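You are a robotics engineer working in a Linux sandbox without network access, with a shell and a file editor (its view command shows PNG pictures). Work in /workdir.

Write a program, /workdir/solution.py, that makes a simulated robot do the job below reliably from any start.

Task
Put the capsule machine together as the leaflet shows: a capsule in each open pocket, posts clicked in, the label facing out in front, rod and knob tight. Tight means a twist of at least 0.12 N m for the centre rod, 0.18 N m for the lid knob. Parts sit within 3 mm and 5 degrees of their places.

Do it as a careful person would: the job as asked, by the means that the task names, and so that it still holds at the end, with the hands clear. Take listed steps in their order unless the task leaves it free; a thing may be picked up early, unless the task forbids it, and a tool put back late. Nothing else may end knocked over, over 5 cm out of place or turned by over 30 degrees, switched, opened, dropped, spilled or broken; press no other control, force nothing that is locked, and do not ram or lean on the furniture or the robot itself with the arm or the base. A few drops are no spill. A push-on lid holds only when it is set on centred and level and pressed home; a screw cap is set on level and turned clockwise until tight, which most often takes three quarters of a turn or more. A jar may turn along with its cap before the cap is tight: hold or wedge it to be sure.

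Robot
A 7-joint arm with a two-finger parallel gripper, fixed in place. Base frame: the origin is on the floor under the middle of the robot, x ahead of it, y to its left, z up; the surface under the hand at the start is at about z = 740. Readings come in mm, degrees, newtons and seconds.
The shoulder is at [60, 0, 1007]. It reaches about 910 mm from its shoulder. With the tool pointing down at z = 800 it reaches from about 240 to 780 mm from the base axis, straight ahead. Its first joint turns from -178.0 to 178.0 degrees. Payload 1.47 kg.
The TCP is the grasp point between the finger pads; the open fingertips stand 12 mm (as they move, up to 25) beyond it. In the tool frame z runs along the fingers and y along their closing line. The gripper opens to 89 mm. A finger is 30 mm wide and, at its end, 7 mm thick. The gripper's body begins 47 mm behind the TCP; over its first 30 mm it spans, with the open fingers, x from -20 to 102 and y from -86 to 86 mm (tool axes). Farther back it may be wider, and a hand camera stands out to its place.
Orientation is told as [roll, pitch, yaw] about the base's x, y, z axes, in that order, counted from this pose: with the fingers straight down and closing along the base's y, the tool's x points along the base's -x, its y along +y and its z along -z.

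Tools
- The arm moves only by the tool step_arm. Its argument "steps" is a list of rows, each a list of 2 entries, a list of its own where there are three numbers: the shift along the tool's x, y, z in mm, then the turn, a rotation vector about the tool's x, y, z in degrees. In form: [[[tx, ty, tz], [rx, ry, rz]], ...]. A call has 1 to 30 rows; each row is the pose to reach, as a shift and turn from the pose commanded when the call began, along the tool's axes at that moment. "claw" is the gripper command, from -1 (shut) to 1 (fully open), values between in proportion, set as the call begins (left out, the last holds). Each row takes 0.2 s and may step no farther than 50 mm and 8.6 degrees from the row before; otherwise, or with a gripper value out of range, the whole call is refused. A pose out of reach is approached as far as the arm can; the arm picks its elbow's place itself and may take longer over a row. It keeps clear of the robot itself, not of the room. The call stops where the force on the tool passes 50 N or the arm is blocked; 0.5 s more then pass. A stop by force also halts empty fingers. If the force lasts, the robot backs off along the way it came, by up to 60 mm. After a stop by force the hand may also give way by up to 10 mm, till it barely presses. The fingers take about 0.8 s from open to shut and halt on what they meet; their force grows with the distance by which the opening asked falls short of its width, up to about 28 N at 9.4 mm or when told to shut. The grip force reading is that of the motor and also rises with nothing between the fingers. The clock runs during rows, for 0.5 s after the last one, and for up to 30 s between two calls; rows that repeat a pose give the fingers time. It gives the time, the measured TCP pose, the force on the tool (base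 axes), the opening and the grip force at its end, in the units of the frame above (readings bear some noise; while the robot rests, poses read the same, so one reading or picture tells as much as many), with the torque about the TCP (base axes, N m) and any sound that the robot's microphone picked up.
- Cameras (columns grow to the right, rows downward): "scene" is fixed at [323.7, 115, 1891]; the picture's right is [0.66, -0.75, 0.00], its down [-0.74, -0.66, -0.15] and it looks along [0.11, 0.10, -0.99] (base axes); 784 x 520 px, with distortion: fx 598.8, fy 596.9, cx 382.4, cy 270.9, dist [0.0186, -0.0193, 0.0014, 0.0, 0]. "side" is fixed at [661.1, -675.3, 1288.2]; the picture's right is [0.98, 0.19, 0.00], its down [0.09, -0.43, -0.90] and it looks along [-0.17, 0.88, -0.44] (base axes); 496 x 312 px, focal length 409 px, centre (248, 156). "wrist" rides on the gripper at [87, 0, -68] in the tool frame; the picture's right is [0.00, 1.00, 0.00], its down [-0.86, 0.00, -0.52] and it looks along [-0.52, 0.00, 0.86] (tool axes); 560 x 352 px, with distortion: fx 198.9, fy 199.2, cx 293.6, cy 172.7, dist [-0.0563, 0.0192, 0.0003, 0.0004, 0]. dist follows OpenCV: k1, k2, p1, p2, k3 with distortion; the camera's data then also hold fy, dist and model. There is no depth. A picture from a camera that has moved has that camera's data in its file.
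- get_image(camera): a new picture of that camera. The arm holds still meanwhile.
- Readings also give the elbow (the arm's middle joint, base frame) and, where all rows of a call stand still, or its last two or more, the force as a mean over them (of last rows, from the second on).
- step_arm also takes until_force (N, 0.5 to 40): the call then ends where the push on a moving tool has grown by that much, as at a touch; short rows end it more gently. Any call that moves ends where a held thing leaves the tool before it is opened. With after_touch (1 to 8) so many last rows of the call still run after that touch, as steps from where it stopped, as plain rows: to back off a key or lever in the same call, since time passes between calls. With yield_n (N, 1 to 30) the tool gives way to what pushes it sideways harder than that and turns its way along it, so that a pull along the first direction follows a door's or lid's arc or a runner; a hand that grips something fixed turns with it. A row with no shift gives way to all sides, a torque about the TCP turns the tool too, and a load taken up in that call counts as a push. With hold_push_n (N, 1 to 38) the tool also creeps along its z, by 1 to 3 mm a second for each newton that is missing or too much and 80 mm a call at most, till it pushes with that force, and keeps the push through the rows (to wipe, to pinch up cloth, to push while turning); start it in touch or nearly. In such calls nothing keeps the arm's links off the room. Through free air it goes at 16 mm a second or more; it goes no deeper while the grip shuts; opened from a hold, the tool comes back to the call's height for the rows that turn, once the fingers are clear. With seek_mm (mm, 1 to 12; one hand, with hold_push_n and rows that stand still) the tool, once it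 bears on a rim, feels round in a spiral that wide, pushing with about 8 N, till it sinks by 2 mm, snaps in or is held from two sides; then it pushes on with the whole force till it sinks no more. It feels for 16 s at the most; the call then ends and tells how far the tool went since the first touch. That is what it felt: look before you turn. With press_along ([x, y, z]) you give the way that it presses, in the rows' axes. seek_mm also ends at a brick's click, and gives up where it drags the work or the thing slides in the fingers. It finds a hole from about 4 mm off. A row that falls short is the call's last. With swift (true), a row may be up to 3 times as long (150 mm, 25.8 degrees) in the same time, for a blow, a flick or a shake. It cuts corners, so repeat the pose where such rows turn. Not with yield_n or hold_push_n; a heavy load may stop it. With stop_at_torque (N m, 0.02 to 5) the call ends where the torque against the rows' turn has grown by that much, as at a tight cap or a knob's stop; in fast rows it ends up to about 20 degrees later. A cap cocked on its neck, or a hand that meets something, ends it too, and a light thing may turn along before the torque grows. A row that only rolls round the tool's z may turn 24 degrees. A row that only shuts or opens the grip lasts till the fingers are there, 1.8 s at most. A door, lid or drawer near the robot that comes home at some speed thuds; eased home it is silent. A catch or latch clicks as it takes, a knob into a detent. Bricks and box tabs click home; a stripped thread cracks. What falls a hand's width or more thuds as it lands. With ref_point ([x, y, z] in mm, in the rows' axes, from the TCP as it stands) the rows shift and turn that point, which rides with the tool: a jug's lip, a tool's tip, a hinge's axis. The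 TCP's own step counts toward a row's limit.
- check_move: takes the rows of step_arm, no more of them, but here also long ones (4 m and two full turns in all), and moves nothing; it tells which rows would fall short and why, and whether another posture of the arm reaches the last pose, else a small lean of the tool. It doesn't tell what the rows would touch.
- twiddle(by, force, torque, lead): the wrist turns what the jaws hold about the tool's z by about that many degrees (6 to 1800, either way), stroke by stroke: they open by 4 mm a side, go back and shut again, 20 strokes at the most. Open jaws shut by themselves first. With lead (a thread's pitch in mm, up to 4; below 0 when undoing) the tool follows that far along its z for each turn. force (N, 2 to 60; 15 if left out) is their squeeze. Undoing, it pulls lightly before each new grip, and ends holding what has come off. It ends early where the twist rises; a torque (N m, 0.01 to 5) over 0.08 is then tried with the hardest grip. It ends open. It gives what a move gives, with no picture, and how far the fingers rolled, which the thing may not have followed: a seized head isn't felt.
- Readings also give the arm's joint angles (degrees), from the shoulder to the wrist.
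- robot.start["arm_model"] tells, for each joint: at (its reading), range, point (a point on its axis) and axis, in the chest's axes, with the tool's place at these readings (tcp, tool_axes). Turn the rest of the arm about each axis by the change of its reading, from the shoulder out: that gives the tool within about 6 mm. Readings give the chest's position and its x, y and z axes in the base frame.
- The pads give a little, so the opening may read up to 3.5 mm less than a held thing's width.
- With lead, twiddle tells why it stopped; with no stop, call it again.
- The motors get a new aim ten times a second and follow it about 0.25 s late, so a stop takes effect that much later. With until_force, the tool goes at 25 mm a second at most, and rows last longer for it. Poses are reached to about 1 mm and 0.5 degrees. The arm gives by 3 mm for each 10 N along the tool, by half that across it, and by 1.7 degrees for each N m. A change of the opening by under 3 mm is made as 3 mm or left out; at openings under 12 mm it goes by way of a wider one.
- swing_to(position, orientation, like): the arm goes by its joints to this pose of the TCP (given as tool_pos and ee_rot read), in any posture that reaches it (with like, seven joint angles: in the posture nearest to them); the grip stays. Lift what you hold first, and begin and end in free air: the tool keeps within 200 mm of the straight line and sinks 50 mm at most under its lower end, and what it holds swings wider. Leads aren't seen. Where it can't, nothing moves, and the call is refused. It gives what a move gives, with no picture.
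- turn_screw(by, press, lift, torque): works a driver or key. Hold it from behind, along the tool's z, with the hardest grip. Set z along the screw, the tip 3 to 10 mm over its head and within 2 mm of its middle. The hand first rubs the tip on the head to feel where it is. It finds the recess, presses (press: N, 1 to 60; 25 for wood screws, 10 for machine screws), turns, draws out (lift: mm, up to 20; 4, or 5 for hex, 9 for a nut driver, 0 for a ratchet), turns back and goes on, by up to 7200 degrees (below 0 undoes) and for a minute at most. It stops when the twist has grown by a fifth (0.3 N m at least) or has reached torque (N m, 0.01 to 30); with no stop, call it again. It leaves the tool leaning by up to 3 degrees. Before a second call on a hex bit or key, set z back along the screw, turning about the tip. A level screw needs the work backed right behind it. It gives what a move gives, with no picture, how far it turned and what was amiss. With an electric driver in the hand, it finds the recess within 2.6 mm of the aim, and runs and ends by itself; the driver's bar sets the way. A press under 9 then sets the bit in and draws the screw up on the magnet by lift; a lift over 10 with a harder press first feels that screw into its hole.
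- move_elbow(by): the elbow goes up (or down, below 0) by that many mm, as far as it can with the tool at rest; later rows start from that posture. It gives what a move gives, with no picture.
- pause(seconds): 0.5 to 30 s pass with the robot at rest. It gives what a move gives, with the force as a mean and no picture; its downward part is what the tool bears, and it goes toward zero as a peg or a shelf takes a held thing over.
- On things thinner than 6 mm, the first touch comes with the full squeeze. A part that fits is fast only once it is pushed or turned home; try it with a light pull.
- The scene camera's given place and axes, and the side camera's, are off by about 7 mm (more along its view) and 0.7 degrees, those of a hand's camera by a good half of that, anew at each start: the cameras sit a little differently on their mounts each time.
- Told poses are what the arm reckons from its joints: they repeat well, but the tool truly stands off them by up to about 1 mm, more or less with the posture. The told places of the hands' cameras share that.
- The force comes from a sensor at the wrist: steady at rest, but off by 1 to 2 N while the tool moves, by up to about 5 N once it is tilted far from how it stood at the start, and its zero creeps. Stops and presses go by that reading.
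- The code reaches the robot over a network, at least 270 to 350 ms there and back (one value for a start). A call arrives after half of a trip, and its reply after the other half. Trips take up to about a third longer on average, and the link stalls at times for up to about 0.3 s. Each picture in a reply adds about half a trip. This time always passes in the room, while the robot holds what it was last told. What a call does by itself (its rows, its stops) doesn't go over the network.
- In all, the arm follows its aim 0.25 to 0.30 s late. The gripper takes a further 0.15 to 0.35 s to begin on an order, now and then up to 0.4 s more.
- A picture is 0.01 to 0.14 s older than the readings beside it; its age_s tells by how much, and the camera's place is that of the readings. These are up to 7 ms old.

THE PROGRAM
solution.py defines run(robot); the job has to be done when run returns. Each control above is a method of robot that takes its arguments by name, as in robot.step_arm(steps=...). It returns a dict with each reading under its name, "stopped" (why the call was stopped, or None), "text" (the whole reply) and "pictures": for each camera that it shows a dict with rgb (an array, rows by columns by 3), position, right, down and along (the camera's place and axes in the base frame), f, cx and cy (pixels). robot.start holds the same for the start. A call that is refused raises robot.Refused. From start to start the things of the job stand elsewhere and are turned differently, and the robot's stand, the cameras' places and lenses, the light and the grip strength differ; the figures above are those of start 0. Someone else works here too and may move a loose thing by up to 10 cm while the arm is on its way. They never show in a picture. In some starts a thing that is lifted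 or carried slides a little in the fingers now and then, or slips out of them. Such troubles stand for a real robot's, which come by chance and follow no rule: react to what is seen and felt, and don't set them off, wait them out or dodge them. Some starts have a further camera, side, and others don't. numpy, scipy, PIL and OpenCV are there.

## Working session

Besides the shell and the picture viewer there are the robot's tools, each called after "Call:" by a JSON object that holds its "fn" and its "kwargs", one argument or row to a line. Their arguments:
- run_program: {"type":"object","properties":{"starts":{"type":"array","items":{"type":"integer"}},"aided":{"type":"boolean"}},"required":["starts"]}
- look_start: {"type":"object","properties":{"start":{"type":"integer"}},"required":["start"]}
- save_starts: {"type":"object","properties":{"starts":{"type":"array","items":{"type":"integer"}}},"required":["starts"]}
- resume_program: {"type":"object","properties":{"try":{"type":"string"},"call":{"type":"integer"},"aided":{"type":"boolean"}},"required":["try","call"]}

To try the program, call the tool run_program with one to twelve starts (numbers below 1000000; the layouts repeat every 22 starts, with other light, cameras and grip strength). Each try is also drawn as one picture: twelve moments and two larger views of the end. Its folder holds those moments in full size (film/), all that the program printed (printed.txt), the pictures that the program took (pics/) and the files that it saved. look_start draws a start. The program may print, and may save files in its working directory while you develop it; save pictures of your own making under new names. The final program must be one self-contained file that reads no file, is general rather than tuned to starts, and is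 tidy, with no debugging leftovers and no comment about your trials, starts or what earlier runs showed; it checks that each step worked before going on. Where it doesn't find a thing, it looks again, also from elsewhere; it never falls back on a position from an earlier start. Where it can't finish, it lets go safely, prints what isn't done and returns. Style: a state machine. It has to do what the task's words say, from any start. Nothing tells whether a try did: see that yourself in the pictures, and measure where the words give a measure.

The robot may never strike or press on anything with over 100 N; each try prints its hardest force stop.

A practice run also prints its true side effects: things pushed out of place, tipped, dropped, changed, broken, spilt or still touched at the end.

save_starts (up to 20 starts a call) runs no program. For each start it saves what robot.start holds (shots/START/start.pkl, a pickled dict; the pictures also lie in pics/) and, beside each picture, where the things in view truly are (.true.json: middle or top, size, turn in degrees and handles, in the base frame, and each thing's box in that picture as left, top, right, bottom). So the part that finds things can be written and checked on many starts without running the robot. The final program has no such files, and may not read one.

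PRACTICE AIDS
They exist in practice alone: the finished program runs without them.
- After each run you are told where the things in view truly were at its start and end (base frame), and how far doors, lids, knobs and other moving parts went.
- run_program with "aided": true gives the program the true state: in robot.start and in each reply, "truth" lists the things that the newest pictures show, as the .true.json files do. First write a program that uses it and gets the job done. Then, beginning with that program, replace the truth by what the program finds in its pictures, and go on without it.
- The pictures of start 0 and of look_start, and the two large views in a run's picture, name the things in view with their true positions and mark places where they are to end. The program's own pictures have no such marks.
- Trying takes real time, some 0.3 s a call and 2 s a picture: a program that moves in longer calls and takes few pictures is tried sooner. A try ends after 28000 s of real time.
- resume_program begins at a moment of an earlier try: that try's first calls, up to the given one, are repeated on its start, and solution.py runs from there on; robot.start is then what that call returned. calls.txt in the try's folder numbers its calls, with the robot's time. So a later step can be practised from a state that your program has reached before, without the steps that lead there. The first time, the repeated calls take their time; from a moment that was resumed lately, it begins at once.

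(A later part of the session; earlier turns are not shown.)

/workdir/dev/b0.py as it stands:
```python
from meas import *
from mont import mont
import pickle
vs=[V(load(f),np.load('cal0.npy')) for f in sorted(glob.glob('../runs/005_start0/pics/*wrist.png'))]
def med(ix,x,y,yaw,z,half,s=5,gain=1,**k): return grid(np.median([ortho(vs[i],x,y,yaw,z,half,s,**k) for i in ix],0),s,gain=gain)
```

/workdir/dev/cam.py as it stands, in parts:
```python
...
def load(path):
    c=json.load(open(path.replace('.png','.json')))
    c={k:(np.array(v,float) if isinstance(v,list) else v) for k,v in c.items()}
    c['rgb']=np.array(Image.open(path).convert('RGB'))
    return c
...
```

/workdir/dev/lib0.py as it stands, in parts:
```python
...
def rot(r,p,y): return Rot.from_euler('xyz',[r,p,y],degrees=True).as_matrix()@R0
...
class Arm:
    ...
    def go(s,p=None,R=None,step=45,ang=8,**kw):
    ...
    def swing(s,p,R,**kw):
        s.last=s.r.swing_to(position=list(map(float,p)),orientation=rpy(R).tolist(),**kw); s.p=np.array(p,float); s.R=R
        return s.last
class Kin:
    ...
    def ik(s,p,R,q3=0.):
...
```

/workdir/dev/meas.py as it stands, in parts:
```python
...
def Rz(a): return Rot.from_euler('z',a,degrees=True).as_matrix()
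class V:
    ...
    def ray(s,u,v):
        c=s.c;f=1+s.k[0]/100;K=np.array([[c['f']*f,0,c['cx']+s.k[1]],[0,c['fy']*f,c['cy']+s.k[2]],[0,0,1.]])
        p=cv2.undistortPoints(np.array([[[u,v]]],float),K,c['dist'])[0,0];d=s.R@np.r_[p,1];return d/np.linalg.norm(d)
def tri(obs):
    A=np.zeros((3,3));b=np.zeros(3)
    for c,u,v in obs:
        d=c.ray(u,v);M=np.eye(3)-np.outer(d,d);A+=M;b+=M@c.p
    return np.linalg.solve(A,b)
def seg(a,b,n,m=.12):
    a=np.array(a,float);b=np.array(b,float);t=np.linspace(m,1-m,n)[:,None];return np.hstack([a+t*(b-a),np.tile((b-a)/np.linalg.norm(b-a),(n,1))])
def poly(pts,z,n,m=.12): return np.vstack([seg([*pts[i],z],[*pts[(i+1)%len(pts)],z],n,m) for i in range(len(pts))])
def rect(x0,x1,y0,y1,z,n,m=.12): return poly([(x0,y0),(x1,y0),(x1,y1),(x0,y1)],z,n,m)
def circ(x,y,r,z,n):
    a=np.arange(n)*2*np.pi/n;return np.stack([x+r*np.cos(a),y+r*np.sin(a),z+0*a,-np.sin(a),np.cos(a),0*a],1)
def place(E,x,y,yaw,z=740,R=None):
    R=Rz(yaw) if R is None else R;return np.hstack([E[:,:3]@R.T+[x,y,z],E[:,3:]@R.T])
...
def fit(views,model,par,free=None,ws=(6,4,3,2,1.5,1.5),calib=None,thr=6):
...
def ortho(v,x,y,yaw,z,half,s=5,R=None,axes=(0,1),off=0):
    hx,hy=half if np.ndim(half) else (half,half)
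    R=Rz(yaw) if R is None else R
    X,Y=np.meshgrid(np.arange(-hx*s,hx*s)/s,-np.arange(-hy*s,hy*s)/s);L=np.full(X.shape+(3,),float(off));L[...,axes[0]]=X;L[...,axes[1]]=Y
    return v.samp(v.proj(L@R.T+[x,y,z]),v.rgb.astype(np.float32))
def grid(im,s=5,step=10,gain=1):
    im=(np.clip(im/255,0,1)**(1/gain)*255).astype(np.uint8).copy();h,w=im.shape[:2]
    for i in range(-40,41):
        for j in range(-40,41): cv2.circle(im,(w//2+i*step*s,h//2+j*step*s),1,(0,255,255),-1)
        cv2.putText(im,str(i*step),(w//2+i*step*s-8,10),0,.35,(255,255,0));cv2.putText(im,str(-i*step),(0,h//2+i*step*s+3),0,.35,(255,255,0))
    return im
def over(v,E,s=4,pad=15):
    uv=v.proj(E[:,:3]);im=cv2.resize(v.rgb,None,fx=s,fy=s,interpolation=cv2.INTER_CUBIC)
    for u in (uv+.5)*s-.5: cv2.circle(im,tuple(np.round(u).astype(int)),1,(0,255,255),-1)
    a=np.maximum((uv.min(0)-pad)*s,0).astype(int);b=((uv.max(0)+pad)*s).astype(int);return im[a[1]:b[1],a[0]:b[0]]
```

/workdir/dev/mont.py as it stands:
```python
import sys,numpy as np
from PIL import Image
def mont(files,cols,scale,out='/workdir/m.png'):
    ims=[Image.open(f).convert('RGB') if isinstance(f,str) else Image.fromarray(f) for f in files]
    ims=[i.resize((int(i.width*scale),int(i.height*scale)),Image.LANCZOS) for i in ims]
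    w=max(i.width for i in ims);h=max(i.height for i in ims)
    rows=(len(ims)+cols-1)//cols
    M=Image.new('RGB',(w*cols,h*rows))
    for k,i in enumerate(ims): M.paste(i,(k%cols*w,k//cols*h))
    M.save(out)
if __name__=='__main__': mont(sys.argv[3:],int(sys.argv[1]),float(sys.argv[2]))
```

View /workdir/m.png

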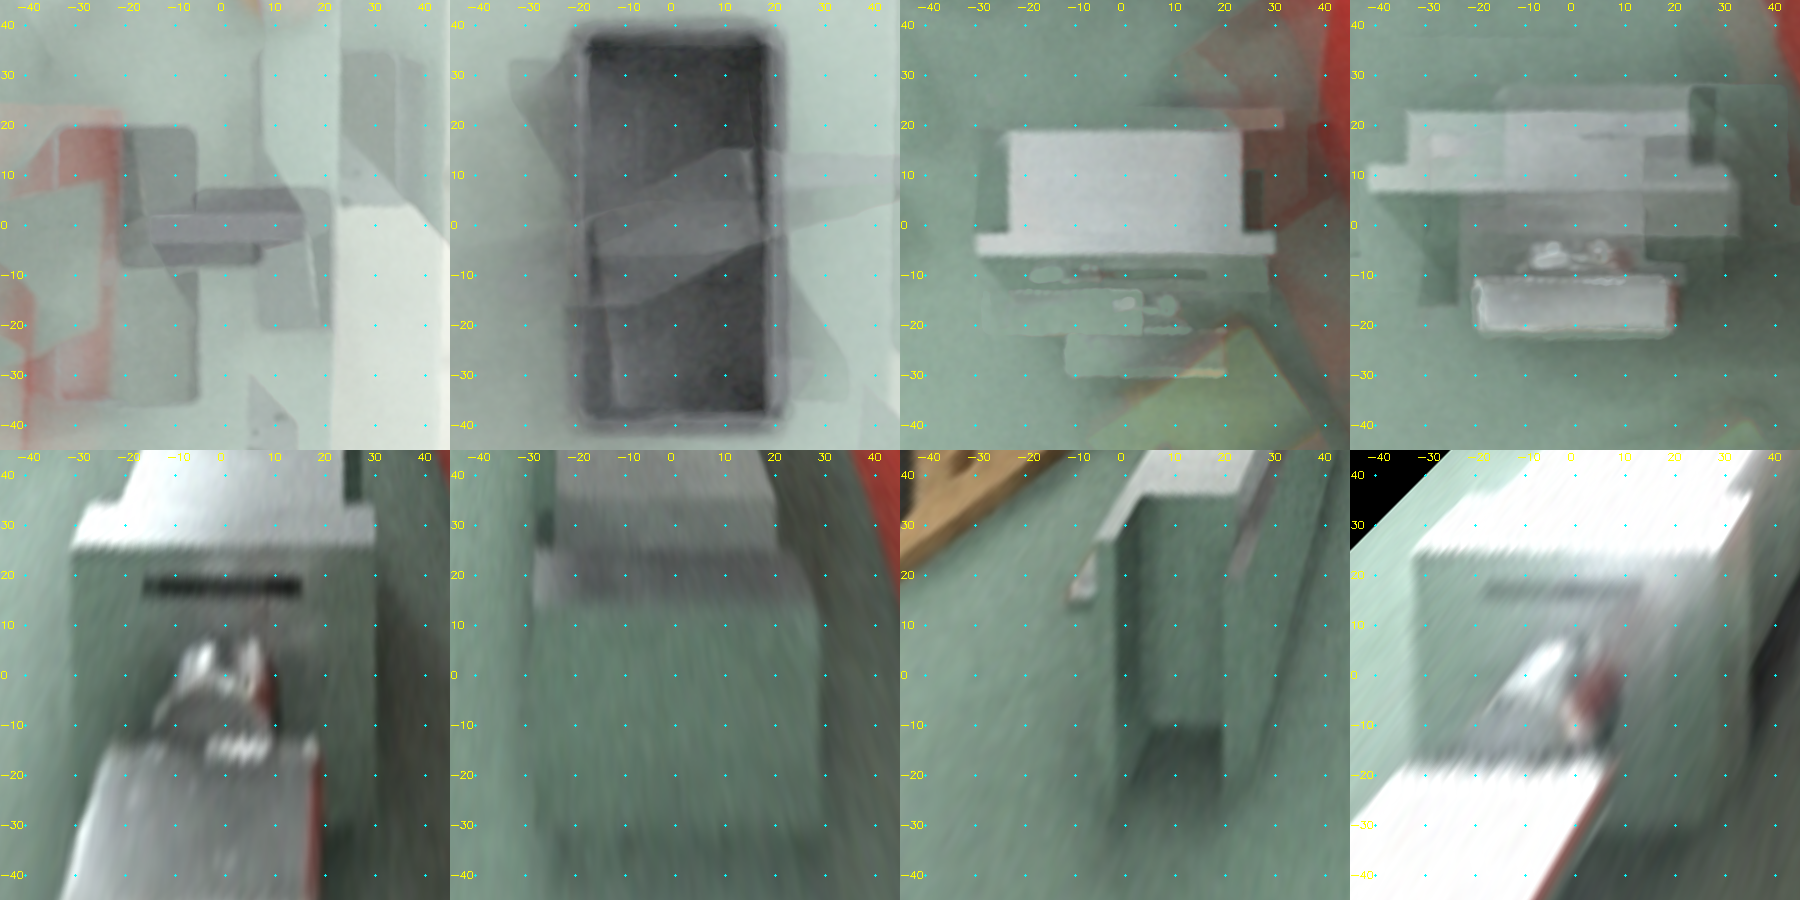

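View /workdir/m2.png

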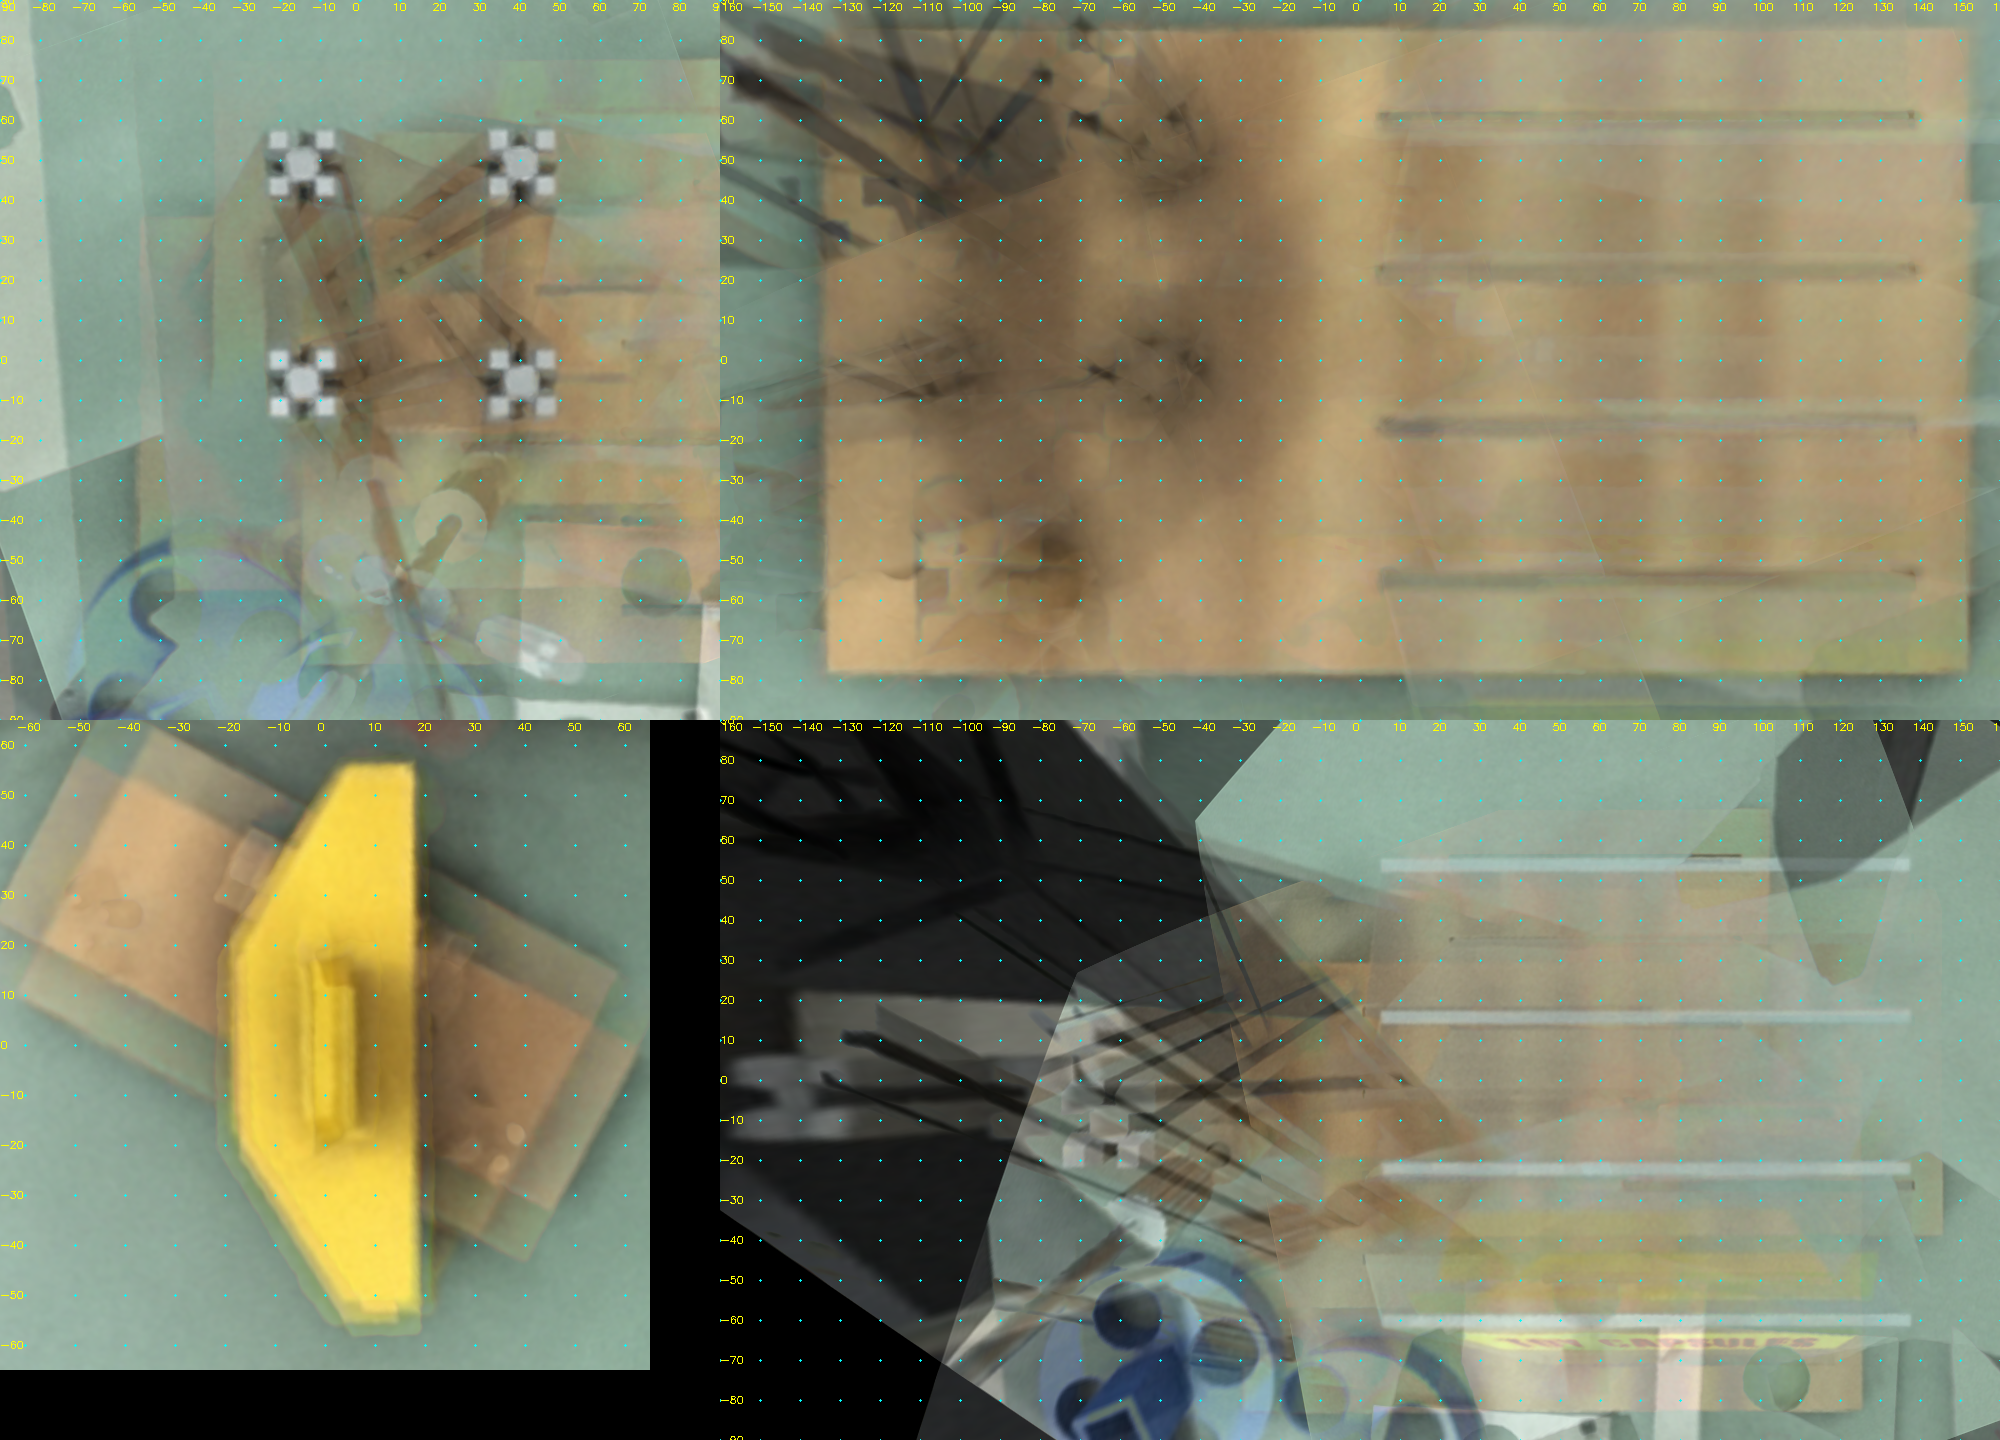

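```bash
cd /workdir/dev; cat > m4.py <<'E'
from b0 import *
W=(3,2,1.5,1.5)
def drawer(p): return place(np.vstack([rect(-p['a'],p['a'],-p['b'],p['b'],p['h'],6,.2),rect(-p['c'],p['c'],-p['d'],p['d'],p['g'],12,.12)]),p['x'],p['y'],p['yaw'])
fit(vs[9:13],drawer,dict(x=418,y=113,yaw=-134,a=15,b=3,h=75,c=19,d=38,g=28),ws=W)
def mech(p):
    a,b,c,d,h=p['a'],p['b'],p['c'],p['d'],p['h']
    return place(np.vstack([poly([(-a,-c),(a,-c),(a,-d),(b,-d),(b,c),(-b,c),(-b,-d),(-a,-d)],h,6,.2),rect(-p['k'],p['k'],p['k0'],p['k1'],p['kz'],6),seg((-28,p['e'],p['ez']),(28,p['e'],p['ez']),10)]),p['x'],p['y'],p['yaw'])
fit(vs[13:17]+vs[29:33],mech,dict(x=547.7,y=128,yaw=107,a=30,b=23.5,c=12.3,d=8.3,h=58,k=20,k0=-28.5,k1=-17,kz=32,e=16,ez=36),ws=W)
def post(p,x,y):
    o,i=p['o'],p['i'];return np.vstack([rect(*sorted([x+a*i,x+a*o]),*sorted([y+b*i,y+b*o]),p['pz'],2,.35) for a in(-1,1) for b in (-1,1)])
def rack(p):
    E=[rect(-p['a'],p['a'],-p['b'],p['b'],p['h'],30,.03)]+[post(p,p[x],p[y]) for x in('x0','x1') for y in('y0','y1')]
    E+=[rect(p['px']-p['pl'],p['px']+p['pl'],p['q%d'%k]-p['t'],p['q%d'%k]+p['t'],p['qz'],8,.2) for k in range(4)]
    return place(np.vstack(E),p['x'],p['y'],p['yaw'])
pr,_=fit(vs[33:41],rack,dict(x=260.3,y=557.7,yaw=40,a=143,b=80.5,h=20,o=8.5,i=3,pz=122,x0=-112,x1=-57,y0=-5,y1=50,px=62.5,pl=66,t=1.5,qz=107,q0=-62.5,q1=-24.5,q2=13.5,q3=51.5),ws=W)
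def lid(p): return place(np.vstack([rect(-p['a'],p['a'],-p['a'],p['a'],p['t'],20,.05),circ(0,0,p['r'],p['h'],24),circ(0,0,p['ri'],p['h'],12)]),p['x'],p['y'],p['yaw'])
fit(vs[41:44]+vs[25:29],lid,dict(x=862,y=98,yaw=-176,a=84.5,t=10,r=20,ri=5,h=26),ws=W)
def wheel(p):
    b=p['wb'];return place(np.vstack([rect(-b,b,-b,b,30,5,.2)]),272.56,309.05,153.75)
fit(vs[21:25],wheel,dict(wb=14),ws=(1.5,1.5))
def brush(p):
    a,b,c,d,e=p['a'],p['b'],p['c'],p['d'],p['e']
    return place(np.vstack([poly([(a,-b),(a,b),(c,b),(-a,d),(-a,-d),(c,-b)],0,8),rect(p['f0'],p['f1'],-e,e,p['fz'],5,.2)]),p['x'],p['y'],0,p['z'],Rot.from_euler('xyz',[p['r'],p['p'],p['yaw']],degrees=True).as_matrix())
pb,_=fit(vs[25:29],brush,dict(x=670,y=223,z=767,r=0,p=0,yaw=80,a=18.5,b=56,c=3.5,d=20,e=18,f0=-2,f1=4,fz=14),ws=(4,)+W)
mont([over(vs[i],brush(pb),3) for i in range(25,29)],4,1)
def inrack(P): return Rz(pr['yaw']).T@(P-[pr['x'],pr['y'],740])
f=lambda x,y:(100+(x+.5)/2.2-.5,(y+.5)/2.2-.5)
print('rod top',inrack(tri([(vs[33],*f(480,208)),(vs[34],*f(1469-836,469)),(vs[36],*f(1036-836,952-550))])))
print('collar top',inrack(tri([(vs[34],*f(1396-836,341)),(vs[35],*f(406,975-550)),(vs[36],*f(1121-836,845-550))])))
f=lambda x,y:(190+(x+.5)/2.2-.5,70+(y+.5)/2.2-.5)
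print('pin',Rz(127).T@(tri([(vs[17],*f(268,293)),(vs[18],*f(728-440,290)),(vs[20],*f(1718-1320,99))])-[430.9,444.9,740]))
E
python3 m4.py; cd ..; cat dev/lib0.py > solution.py; cat >> solution.py <<'E'
def run(robot):
    a=Arm(robot); K=Kin(robot.start)
    # name, target, view azimuth, tool pitch, camera distance, camera height
    V=[('rod',(230,459),-150+360,0,125,900),('rod',(230,459),110,-30,135,880),('knob',(593,22),-40,-10,135,835),('mech',(554,130),17,-20,150,840),('brush',(670,223),-10,-20,135,850),('brush',(670,223),-100,0,135,840),('brush',(670,223),170,0,170,860),('deck',(431,445),-140,0,165,840),('wheel',(272,309),154,20,0,870),('body',(468,283),134+90,20,0,950),('body',(468,283),134,20,0,950),('body',(491,267),43.5,-20,260,900)]
    for name,xy,y,pitch,d,h in V:
        R=rot(0,pitch,y); cam=np.r_[np.array(xy)-d*np.array([np.cos(np.radians(y)),np.sin(np.radians(y))]),h]
        p=cam-R@np.array([87,0,-68.])
        for q3 in (0,25,-25):
            q=K.ik(np.r_[p[:2],1000],R,q3)
            if q is not None and K.ik(p,R,q3) is not None: break
        else: print('skip',name); continue
        a.go(np.r_[a.p[:2],1000]); a.swing(np.r_[p[:2],1000],R,like=q.tolist())
        r=a.go(p+[0,0,40],R);r=a.go(p,R,until_force=4); print(name,p.round())
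        robot.get_image(camera='wrist')
E
```

```text
n 278 med 0.202 {'x': 417.28, 'y': 113.04, 'yaw': -133.63, 'a': 15.81, 'b': 2.95, 'h': 74.85, 'c': 19.16, 'd': 38.2, 'g': 31.25} None
n 519 med 0.173 {'x': 547.67, 'y': 127.89, 'yaw': 107.08, 'a': 30.08, 'b': 23.45, 'c': 12.47, 'd': 8.22, 'h': 57.8, 'k': 19.74, 'k0': -28.07, 'k1': -16.59, 'kz': 29.78, 'e': 16.07, 'ez': 34.67} None
n 1923 med 0.159 {'x': 260.27, 'y': 557.56, 'yaw': 40.1, 'a': 142.55, 'b': 80.03, 'h': 21.71, 'o': 8.08, 'i': 3.5, 'pz': 122.28, 'x0': -112.38, 'x1': -57.43, 'y0': -5.03, 'y1': 50.0, 'px': 62.46, 'pl': 66.11, 't': 1.57, 'qz': 107.1, 'q0': -62.47, 'q1': -24.56, 'q2': 13.38, 'q3': 51.38} None
n 394 med 0.175 {'x': 861.81, 'y': 97.06, 'yaw': -175.75, 'a': 84.39, 't': 11.73, 'r': 20.04, 'ri': 5.19, 'h': 25.93} None
n 81 med 0.161 {'wb': 14.54} None
n 282 med 0.134 {'x': 670.06, 'y': 222.48, 'z': 761.19, 'r': 2.81, 'p': -2.96, 'yaw': 80.28, 'a': 18.92, 'b': 57.16, 'c': 4.38, 'd': 19.86, 'e': 17.67, 'f0': -1.04, 'f1': 4.99, 'fz': 18.8} None
rod top [-87.54 -58.15 167.81]
collar top [-87.22 -58.14  85.43]
pin [27.98 -1.05 81.75]
```

Call:
{"fn": "run_program", "kwargs": {
  "starts": [0],
  "aided": true
}}

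```text
start 0: the program ran to its end; ended at 115 s after 55 calls; force stops 0; side effects: none; picture: runs/006_start0/film.png
truly, at the start (base frame, mm): machine body middle [489.0, 265.0, 790.0], turned -46.0 degrees; coin drawer middle [418.0, 113.0, 777.0], turned -134.0 degrees; coin mechanism middle [554.0, 130.0, 769.0], turned 107.0 degrees; deck plate middle [431.0, 445.0, 754.0], turned 127.0 degrees; capsule wheel middle [272.0, 309.0, 755.0], turned 154.0 degrees; brush plate middle [670.0, 223.0, 761.0], turned 80.0 degrees; toy capsule middle [510.0, 22.0, 756.0], turned -26.0 degrees; toy capsule middle [765.0, -35.0, 756.0], turned -6.0 degrees; toy capsule middle [615.0, -36.0, 756.0], turned -30.0 degrees; plain pane middle [273.0, 640.0, 797.0], turned 40.0 degrees; plain pane middle [297.0, 611.0, 797.0], turned 40.0 degrees; plain pane middle [322.0, 581.0, 797.0], turned 40.0 degrees; front pane middle [346.0, 552.0, 797.0], turned 40.0 degrees; machine lid middle [862.0, 98.0, 753.0], turned -176.0 degrees; corner post middle [184.0, 559.0, 806.0], turned -50.0 degrees; corner post middle [219.0, 517.0, 806.0], turned -50.0 degrees
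truly, at the end (base frame, mm): machine body middle [489.0, 265.0, 790.0], turned -46.0 degrees; coin drawer middle [418.0, 113.0, 777.0], turned -134.0 degrees; coin mechanism middle [554.0, 130.0, 769.0], turned 107.0 degrees; deck plate middle [431.0, 445.0, 754.0], turned 127.0 degrees; capsule wheel middle [272.0, 309.0, 755.0], turned 154.0 degrees; brush plate middle [670.0, 223.0, 761.0], turned 80.0 degrees; toy capsule middle [510.0, 22.0, 756.0], turned -26.0 degrees; toy capsule middle [765.0, -35.0, 756.0], turned -6.0 degrees; toy capsule middle [615.0, -36.0, 756.0], turned -30.0 degrees; plain pane middle [273.0, 639.0, 797.0], turned 40.0 degrees; plain pane middle [297.0, 610.0, 797.0], turned 40.0 degrees; plain pane middle [322.0, 581.0, 797.0], turned 40.0 degrees; front pane middle [346.0, 552.0, 797.0], turned 40.0 degrees; machine lid middle [862.0, 98.0, 753.0], turned -176.0 degrees; corner post middle [184.0, 559.0, 806.0], turned -50.0 degrees; corner post middle [219.0, 517.0, 806.0], turned -49.0 degrees
STOP stopped in row 1: the force on the tool changed by as much as was asked; the commanded pose now lies on the row's line, as far along as the tool got
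rod [263. 478. 832.]
rod [239. 435. 865.]
knob [564.  46. 783.]
SHORT [510.97644935 116.84638054 845.85665426] [  0. -20.  17.] clock: 39.8
tool_pos: [511.8, 121.8, 853.1]
ee_rot: [1.0, -20.4, 17.3]
ft_force: [-8.1, 2.9, 17.6]
moment: [0.68, 0.49, 0.17]
gripper_width: 90.0
gripper_force: 1.9
joint angles: [-14.6, 0.9, 29.7, 145.3, 5.5, 13.7, 172.4]
elbow: [114.8, 12.9, 1299.0]
joints allow a turn about the tool's z of: [0.0, -350.0]
chest position: [-0.4, -0.0, 1007.0]
chest axes: [[1.0, 0.0, 0.0005], [0.0, 1.0, 0.0], [-0.0005, 0.0, 1.0]]
STOP stopped in row 1: the force on the tool changed by as much as was asked; the commanded pose now lies on the row's line, as far along as the tool got
mech [511. 117. 806.]
brush [640. 228. 816.]
brush [678. 270. 772.]
skip brush
deck [491. 495. 772.]
wheel [219. 335. 776.]
body [426. 242. 856.]
body [427. 325. 856.]
body [379. 160. 866.]
```

```bash
cd /workdir/dev; cat >> b0.py <<'E'
ws=[V(load(f),np.load('cal0.npy')) for f in sorted(glob.glob('../runs/006_start0/pics/*wrist.png'))]
def side(v,xy,z,half,s=5,gain=1):
    d=np.array(xy)-v.p[:2];return grid(ortho(v,*xy,np.degrees(np.arctan2(d[1],d[0]))-90,z,half,s,axes=(0,2)),s,gain=gain)
E
cat > m5.py <<'E'
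from b0 import *
rod=(Rz(40.1)@[-87.4,-58.15,0])[:2]+[260.27,557.56]
print(rod)
f=lambda x,y:((x+.5)/1.6-.5,(y+.5)/1.6-.5)
d=vs[29].ray(*f(468,241));k=vs[29].p+d*(762-vs[29].p[2])/d[2];print(k)
def kn(p): return place(circ(0,0,p['r'],p['h'],24),p['x'],p['y'],0)
pk,_=fit(vs[29:33]+[ws[3]],kn,dict(x=k[0],y=k[1],r=10,h=22),ws=(4,3,2,1.5,1.5))
a=np.vstack([np.hstack([side(ws[3],(pk['x'],pk['y']),760,25,8),side(ws[3],(615,-36),760,25,8)]),np.hstack([med(range(29,33),pk['x'],pk['y'],0,740+pk['h'],25,8),grid(ortho(ws[8],272.56,309.05,153.75,745,25,8),8,gain=2)])])
mont([np.hstack([side(ws[1],rod,840,(25,80)),side(ws[2],rod,840,(25,80)),a])],1,1)
g=lambda v:(255*(v.rgb/255)**.6).astype(np.uint8)[0:260,130:450]
mont([g(ws[i]) for i in (5,6,7,9,10,11)],3,1.9,'../m2.png')
E
python3 m5.py
```

```text
[230.87 456.78]
[591.69  19.46 762.  ]
n 121 med 0.147 {'x': 592.99, 'y': 20.31, 'r': 10.66, 'h': 22.35} None
```

View /workdir/m.png

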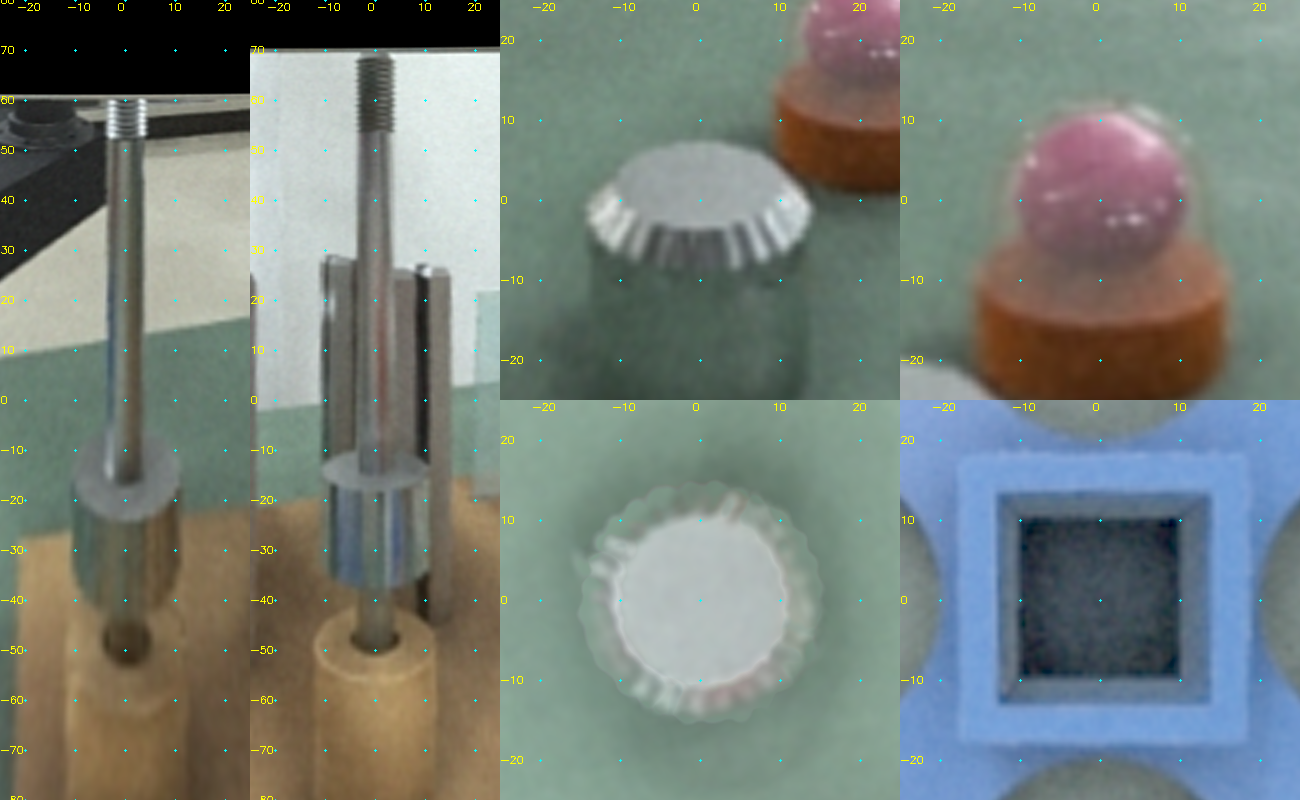

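View /workdir/m2.png

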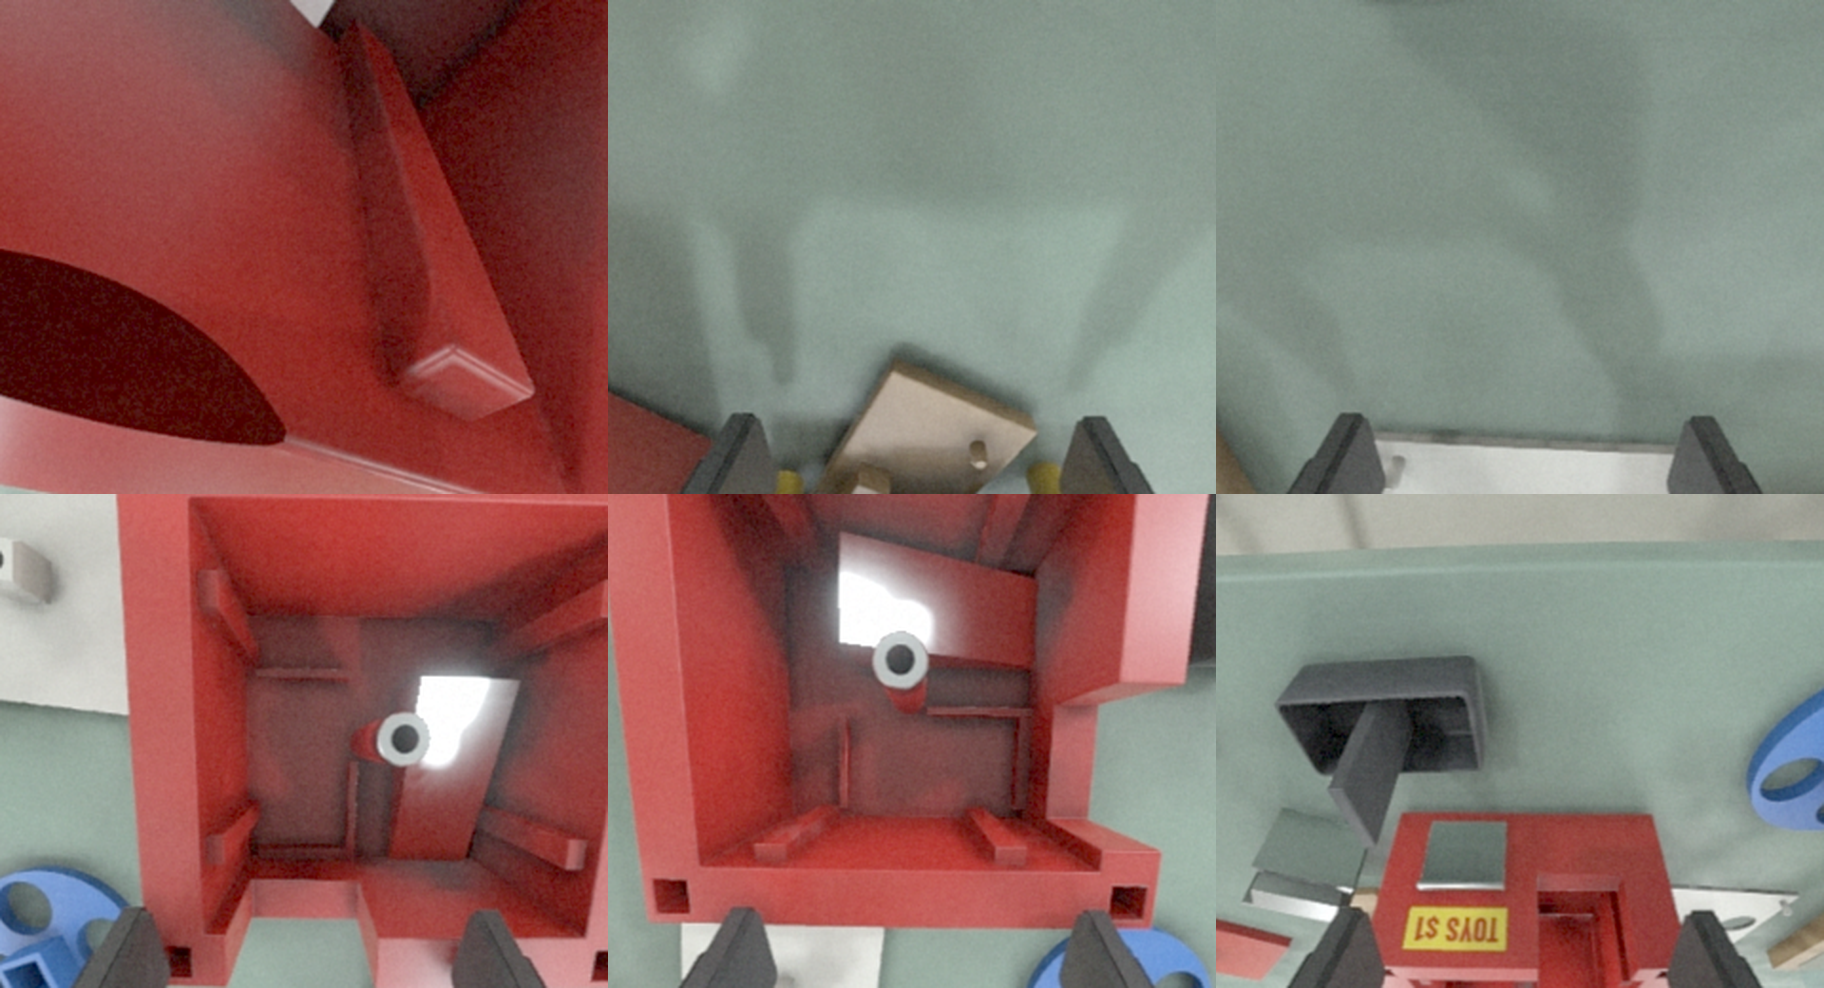

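```bash
cd /workdir/dev; cat > m6.py <<'E'
from b0 import *
B=lambda P:Rz(-46.49).T@(P-[491.26,266.85,740])
f=lambda x,y:(130+(x%608+.5)/1.9-.5,(y%494+.5)/1.9-.5)
def onz(v,u,z):
    d=v.ray(*u);return v.p+d*(z-v.p[2])/d[2]
print('notch',B(tri([(ws[9],*f(358,881)),(ws[10],*f(1052,706))])),B(tri([(ws[9],*f(357,917)),(ws[10],*f(1096,708)),(ws[11],*f(1537,875))])))
print('floor',B(tri([(ws[9],*f(248,615)),(ws[10],*f(792,816))])))
print('rib',B(tri([(ws[9],*f(219,571)),(ws[10],*f(757,844))])),B(tri([(ws[9],*f(226,838)),(ws[10],*f(996,847))])))
def pin(p): return place(np.vstack([circ(p['a'],s*p['b'],p['r'],p['h'],10) for s in (-1,1)]),430.89,444.94,126.98)
D=lambda P:Rz(126.98).T@(P-[430.89,444.94,740])
f2=lambda x,y:(190+(x%440+.5)/2.2-.5,70+(y+.5)/2.2-.5)
print('pin',D(tri([(vs[17],*f2(268,293)),(vs[18],*f2(527,230)),(vs[19],*f2(1025,3)),(vs[20],*f2(1716,99))])))
mont([med([9],491.26,266.85,-46.49,749,70,5,2) if 0 else grid(ortho(ws[i],491.26,266.85,-46.49,750,65),gain=1.6) for i in(9,10)]+[np.vstack([np.hstack([side(ws[7],(Rz(126.98)@[52,52*s,0])[:2]+[430.89,444.94],750,15,10) for s in(-1,1)]),cv2.resize(ws[6].rgb[220:340,170:410],None,fx=2.5,fy=2.5)])],3,1)
E
python3 m6.py; cd ..; cat dev/lib0.py > solution.py; cat >> solution.py <<'E'
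def run(robot):
    a=Arm(robot); K=Kin(robot.start)
    p=np.array([640,70,900.]);R=rot(0,0,190)
    a.swing(p+[0,0,100],R,like=K.ik(p,R).tolist())
    def show(t):
        r=a.last;print(t,(np.array(r['tool_pos'])-a.p).round(1),Rot.from_matrix(rot(*r['ee_rot'])@a.R.T).as_rotvec(degrees=True).round(2),r['ft_force'],r['gripper_width'],r['gripper_force'],r['clock'])
    show('swing');a.go(p);show('down');a.last=robot.pause(seconds=1);show('pause')
    for d in [(.3,0,0),(.3,0,0),(-.3,0,0),(-1,0,0),(0,.3,0),(0,-.3,0),(0,-1,0)]:
        a.go(a.p+d);show(d)
    for c in (1,.5,0,-.25,-.5,-.8,-1):
        a.go([640,70,775],claw=c);a.last=robot.pause(seconds=.5);show(c)
        robot.get_image(camera='wrist')
        if c in(1,-.25,-1):robot.get_image(camera='side')
        a.go([640,70,745],step=2,until_force=2);print(a.last['tool_pos'],a.last['ft_force'])
        a.last=robot.pause(seconds=.5);print(a.last['tool_pos'],a.last['ft_force'])
    print(a.last['text'])
    a.go([640,70,800]);show('up')
E
```

```text
notch [-11.68 -46.12  90.05] [ -6.45 -78.73  48.32]
floor [-50.38  41.62  70.03]
rib [-53.02  42.14 101.39] [-47.94 -24.48 121.24]
pin [ 49.9  -49.45  17.95]
```

Call:
{"fn": "run_program", "kwargs": {
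  "starts": [0],
  "aided": true
}}

```text
start 0: the program ran to its end; ended at 68 s after 49 calls; force stops 0; side effects: none; picture: runs/007_start0/film.png
truly, at the start (base frame, mm): machine body middle [489.0, 265.0, 790.0], turned -46.0 degrees; coin drawer middle [418.0, 113.0, 777.0], turned -134.0 degrees; coin mechanism middle [554.0, 130.0, 769.0], turned 107.0 degrees; deck plate middle [431.0, 445.0, 754.0], turned 127.0 degrees; capsule wheel middle [272.0, 309.0, 755.0], turned 154.0 degrees; brush plate middle [670.0, 223.0, 761.0], turned 80.0 degrees; toy capsule middle [510.0, 22.0, 756.0], turned -26.0 degrees; toy capsule middle [765.0, -35.0, 756.0], turned -6.0 degrees; toy capsule middle [615.0, -36.0, 756.0], turned -30.0 degrees; plain pane middle [273.0, 640.0, 797.0], turned 40.0 degrees; plain pane middle [297.0, 611.0, 797.0], turned 40.0 degrees; plain pane middle [322.0, 581.0, 797.0], turned 40.0 degrees; front pane middle [346.0, 552.0, 797.0], turned 40.0 degrees; machine lid middle [862.0, 98.0, 753.0], turned -176.0 degrees; corner post middle [184.0, 559.0, 806.0], turned -50.0 degrees; corner post middle [219.0, 517.0, 806.0], turned -50.0 degrees
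truly, at the end (base frame, mm): machine body middle [489.0, 265.0, 790.0], turned -46.0 degrees; coin drawer middle [418.0, 113.0, 777.0], turned -134.0 degrees; coin mechanism middle [554.0, 130.0, 769.0], turned 107.0 degrees; deck plate middle [431.0, 445.0, 754.0], turned 127.0 degrees; capsule wheel middle [272.0, 309.0, 755.0], turned 154.0 degrees; brush plate middle [670.0, 223.0, 761.0], turned 80.0 degrees; toy capsule middle [510.0, 22.0, 756.0], turned -26.0 degrees; toy capsule middle [765.0, -35.0, 756.0], turned -6.0 degrees; toy capsule middle [615.0, -36.0, 756.0], turned -30.0 degrees; plain pane middle [273.0, 640.0, 797.0], turned 40.0 degrees; plain pane middle [297.0, 611.0, 797.0], turned 40.0 degrees; plain pane middle [322.0, 581.0, 797.0], turned 40.0 degrees; front pane middle [346.0, 552.0, 797.0], turned 40.0 degrees; machine lid middle [862.0, 98.0, 753.0], turned -176.0 degrees; corner post middle [184.0, 559.0, 806.0], turned -50.0 degrees; corner post middle [219.0, 517.0, 806.0], turned -50.0 degrees
] [-0.4, -0.2, -0.1] 88.8 0.0 17.3
STOP stopped in row 13: the force on the tool changed by as much as was asked; the commanded pose now lies on the row's line, as far along as the tool got
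[639.9, 70.2, 752.2] [-0.5, 0.4, 0.5]
[639.9, 70.1, 752.2] [-0.3, 0.5, 0.4]
0.5 [-0.2 -0.6 -0.2] [ 0.02 -0.1  -0.  ] [0.5, 0.2, -0.2] 66.8 0.1 26.2
STOP stopped in row 10: the force on the tool changed by as much as was asked; the commanded pose now lies on the row's line, as far along as the tool got
[640.3, 69.6, 759.5] [-0.1, 0.0, 0.5]
[640.3, 69.6, 759.5] [-0.2, -0.3, 0.0]
0 [-0.3  0.8 -0.3] [ 0.02 -0.1  -0.  ] [0.3, -0.2, 0.1] 44.0 0.1 33.7
STOP stopped in row 8: the force on the tool changed by as much as was asked; the commanded pose now lies on the row's line, as far along as the tool got
[639.8, 70.0, 763.6] [-0.1, -0.1, 0.6]
[639.9, 70.1, 763.6] [0.1, 0.0, 0.2]
-0.25 [-0.4  0.1  0. ] [ 0.02 -0.1  -0.  ] [-0.2, -0.2, 0.1] 32.8 0.0 40.8
STOP stopped in row 7: the force on the tool changed by as much as was asked; the commanded pose now lies on the row's line, as far along as the tool got
[639.9, 70.3, 764.8] [0.3, 0.2, 0.7]
[639.7, 70.3, 764.8] [-0.2, 0.3, 0.5]
-0.5 [-0.3  0.1 -0.4] [-0.02  0.1   0.  ] [0.1, -0.1, -0.3] 22.0 0.1 48.4
STOP stopped in row 7: the force on the tool changed by as much as was asked; the commanded pose now lies on the row's line, as far along as the tool got
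[639.9, 70.1, 765.2] [0.0, 0.5, 0.4]
[639.9, 70.1, 765.2] [0.4, 0.5, 0.0]
-0.8 [-0.5  0.  -0.3] [0. 0. 0.] [-0.1, -0.2, 0.1] 8.0 0.1 55.5
STOP stopped in row 7: the force on the tool changed by as much as was asked; the commanded pose now lies on the row's line, as far along as the tool got
[640.0, 70.0, 765.0] [0.0, 0.2, -0.1]
[640.0, 70.0, 765.0] [0.3, 0.1, 0.0]
-1 [-0.4 -0.2 -0.3] [0. 0. 0.] [0.0, 0.0, 0.1] 0.0 22.5 62.7
STOP stopped in row 7: the force on the tool changed by as much as was asked; the commanded pose now lies on the row's line, as far along as the tool got
[640.0, 69.8, 764.3] [0.0, 0.4, 0.5]
[640.1, 69.8, 764.3] [0.0, 0.3, 0.4]
clock: 67.2
tool_pos: [640.1, 69.8, 764.3]
ee_rot: [0.0, -0.1, -169.9]
ft_force: [0.0, 0.3, 0.4]
mean force: [0.01, 0.41, 0.35]
moment: [-0.04, -0.01, 0.0]
gripper_width: 0.0
gripper_force: 22.4
joint angles: [6.9, 37.1, -0.1, 100.0, 0.0, 43.0, -3.2]
elbow: [276.9, 26.0, 1209.0]
chest position: [0.1, -0.0, 1007.0]
chest axes: [[1.0, 0.0, 0.0], [0.0, 1.0, 0.0], [0.0, 0.0, 1.0]]
up [-0.4 -0.2 -0.1] [0. 0. 0.] [-0.4, 0.0, 0.0] 0.0 21.6 68.2
```

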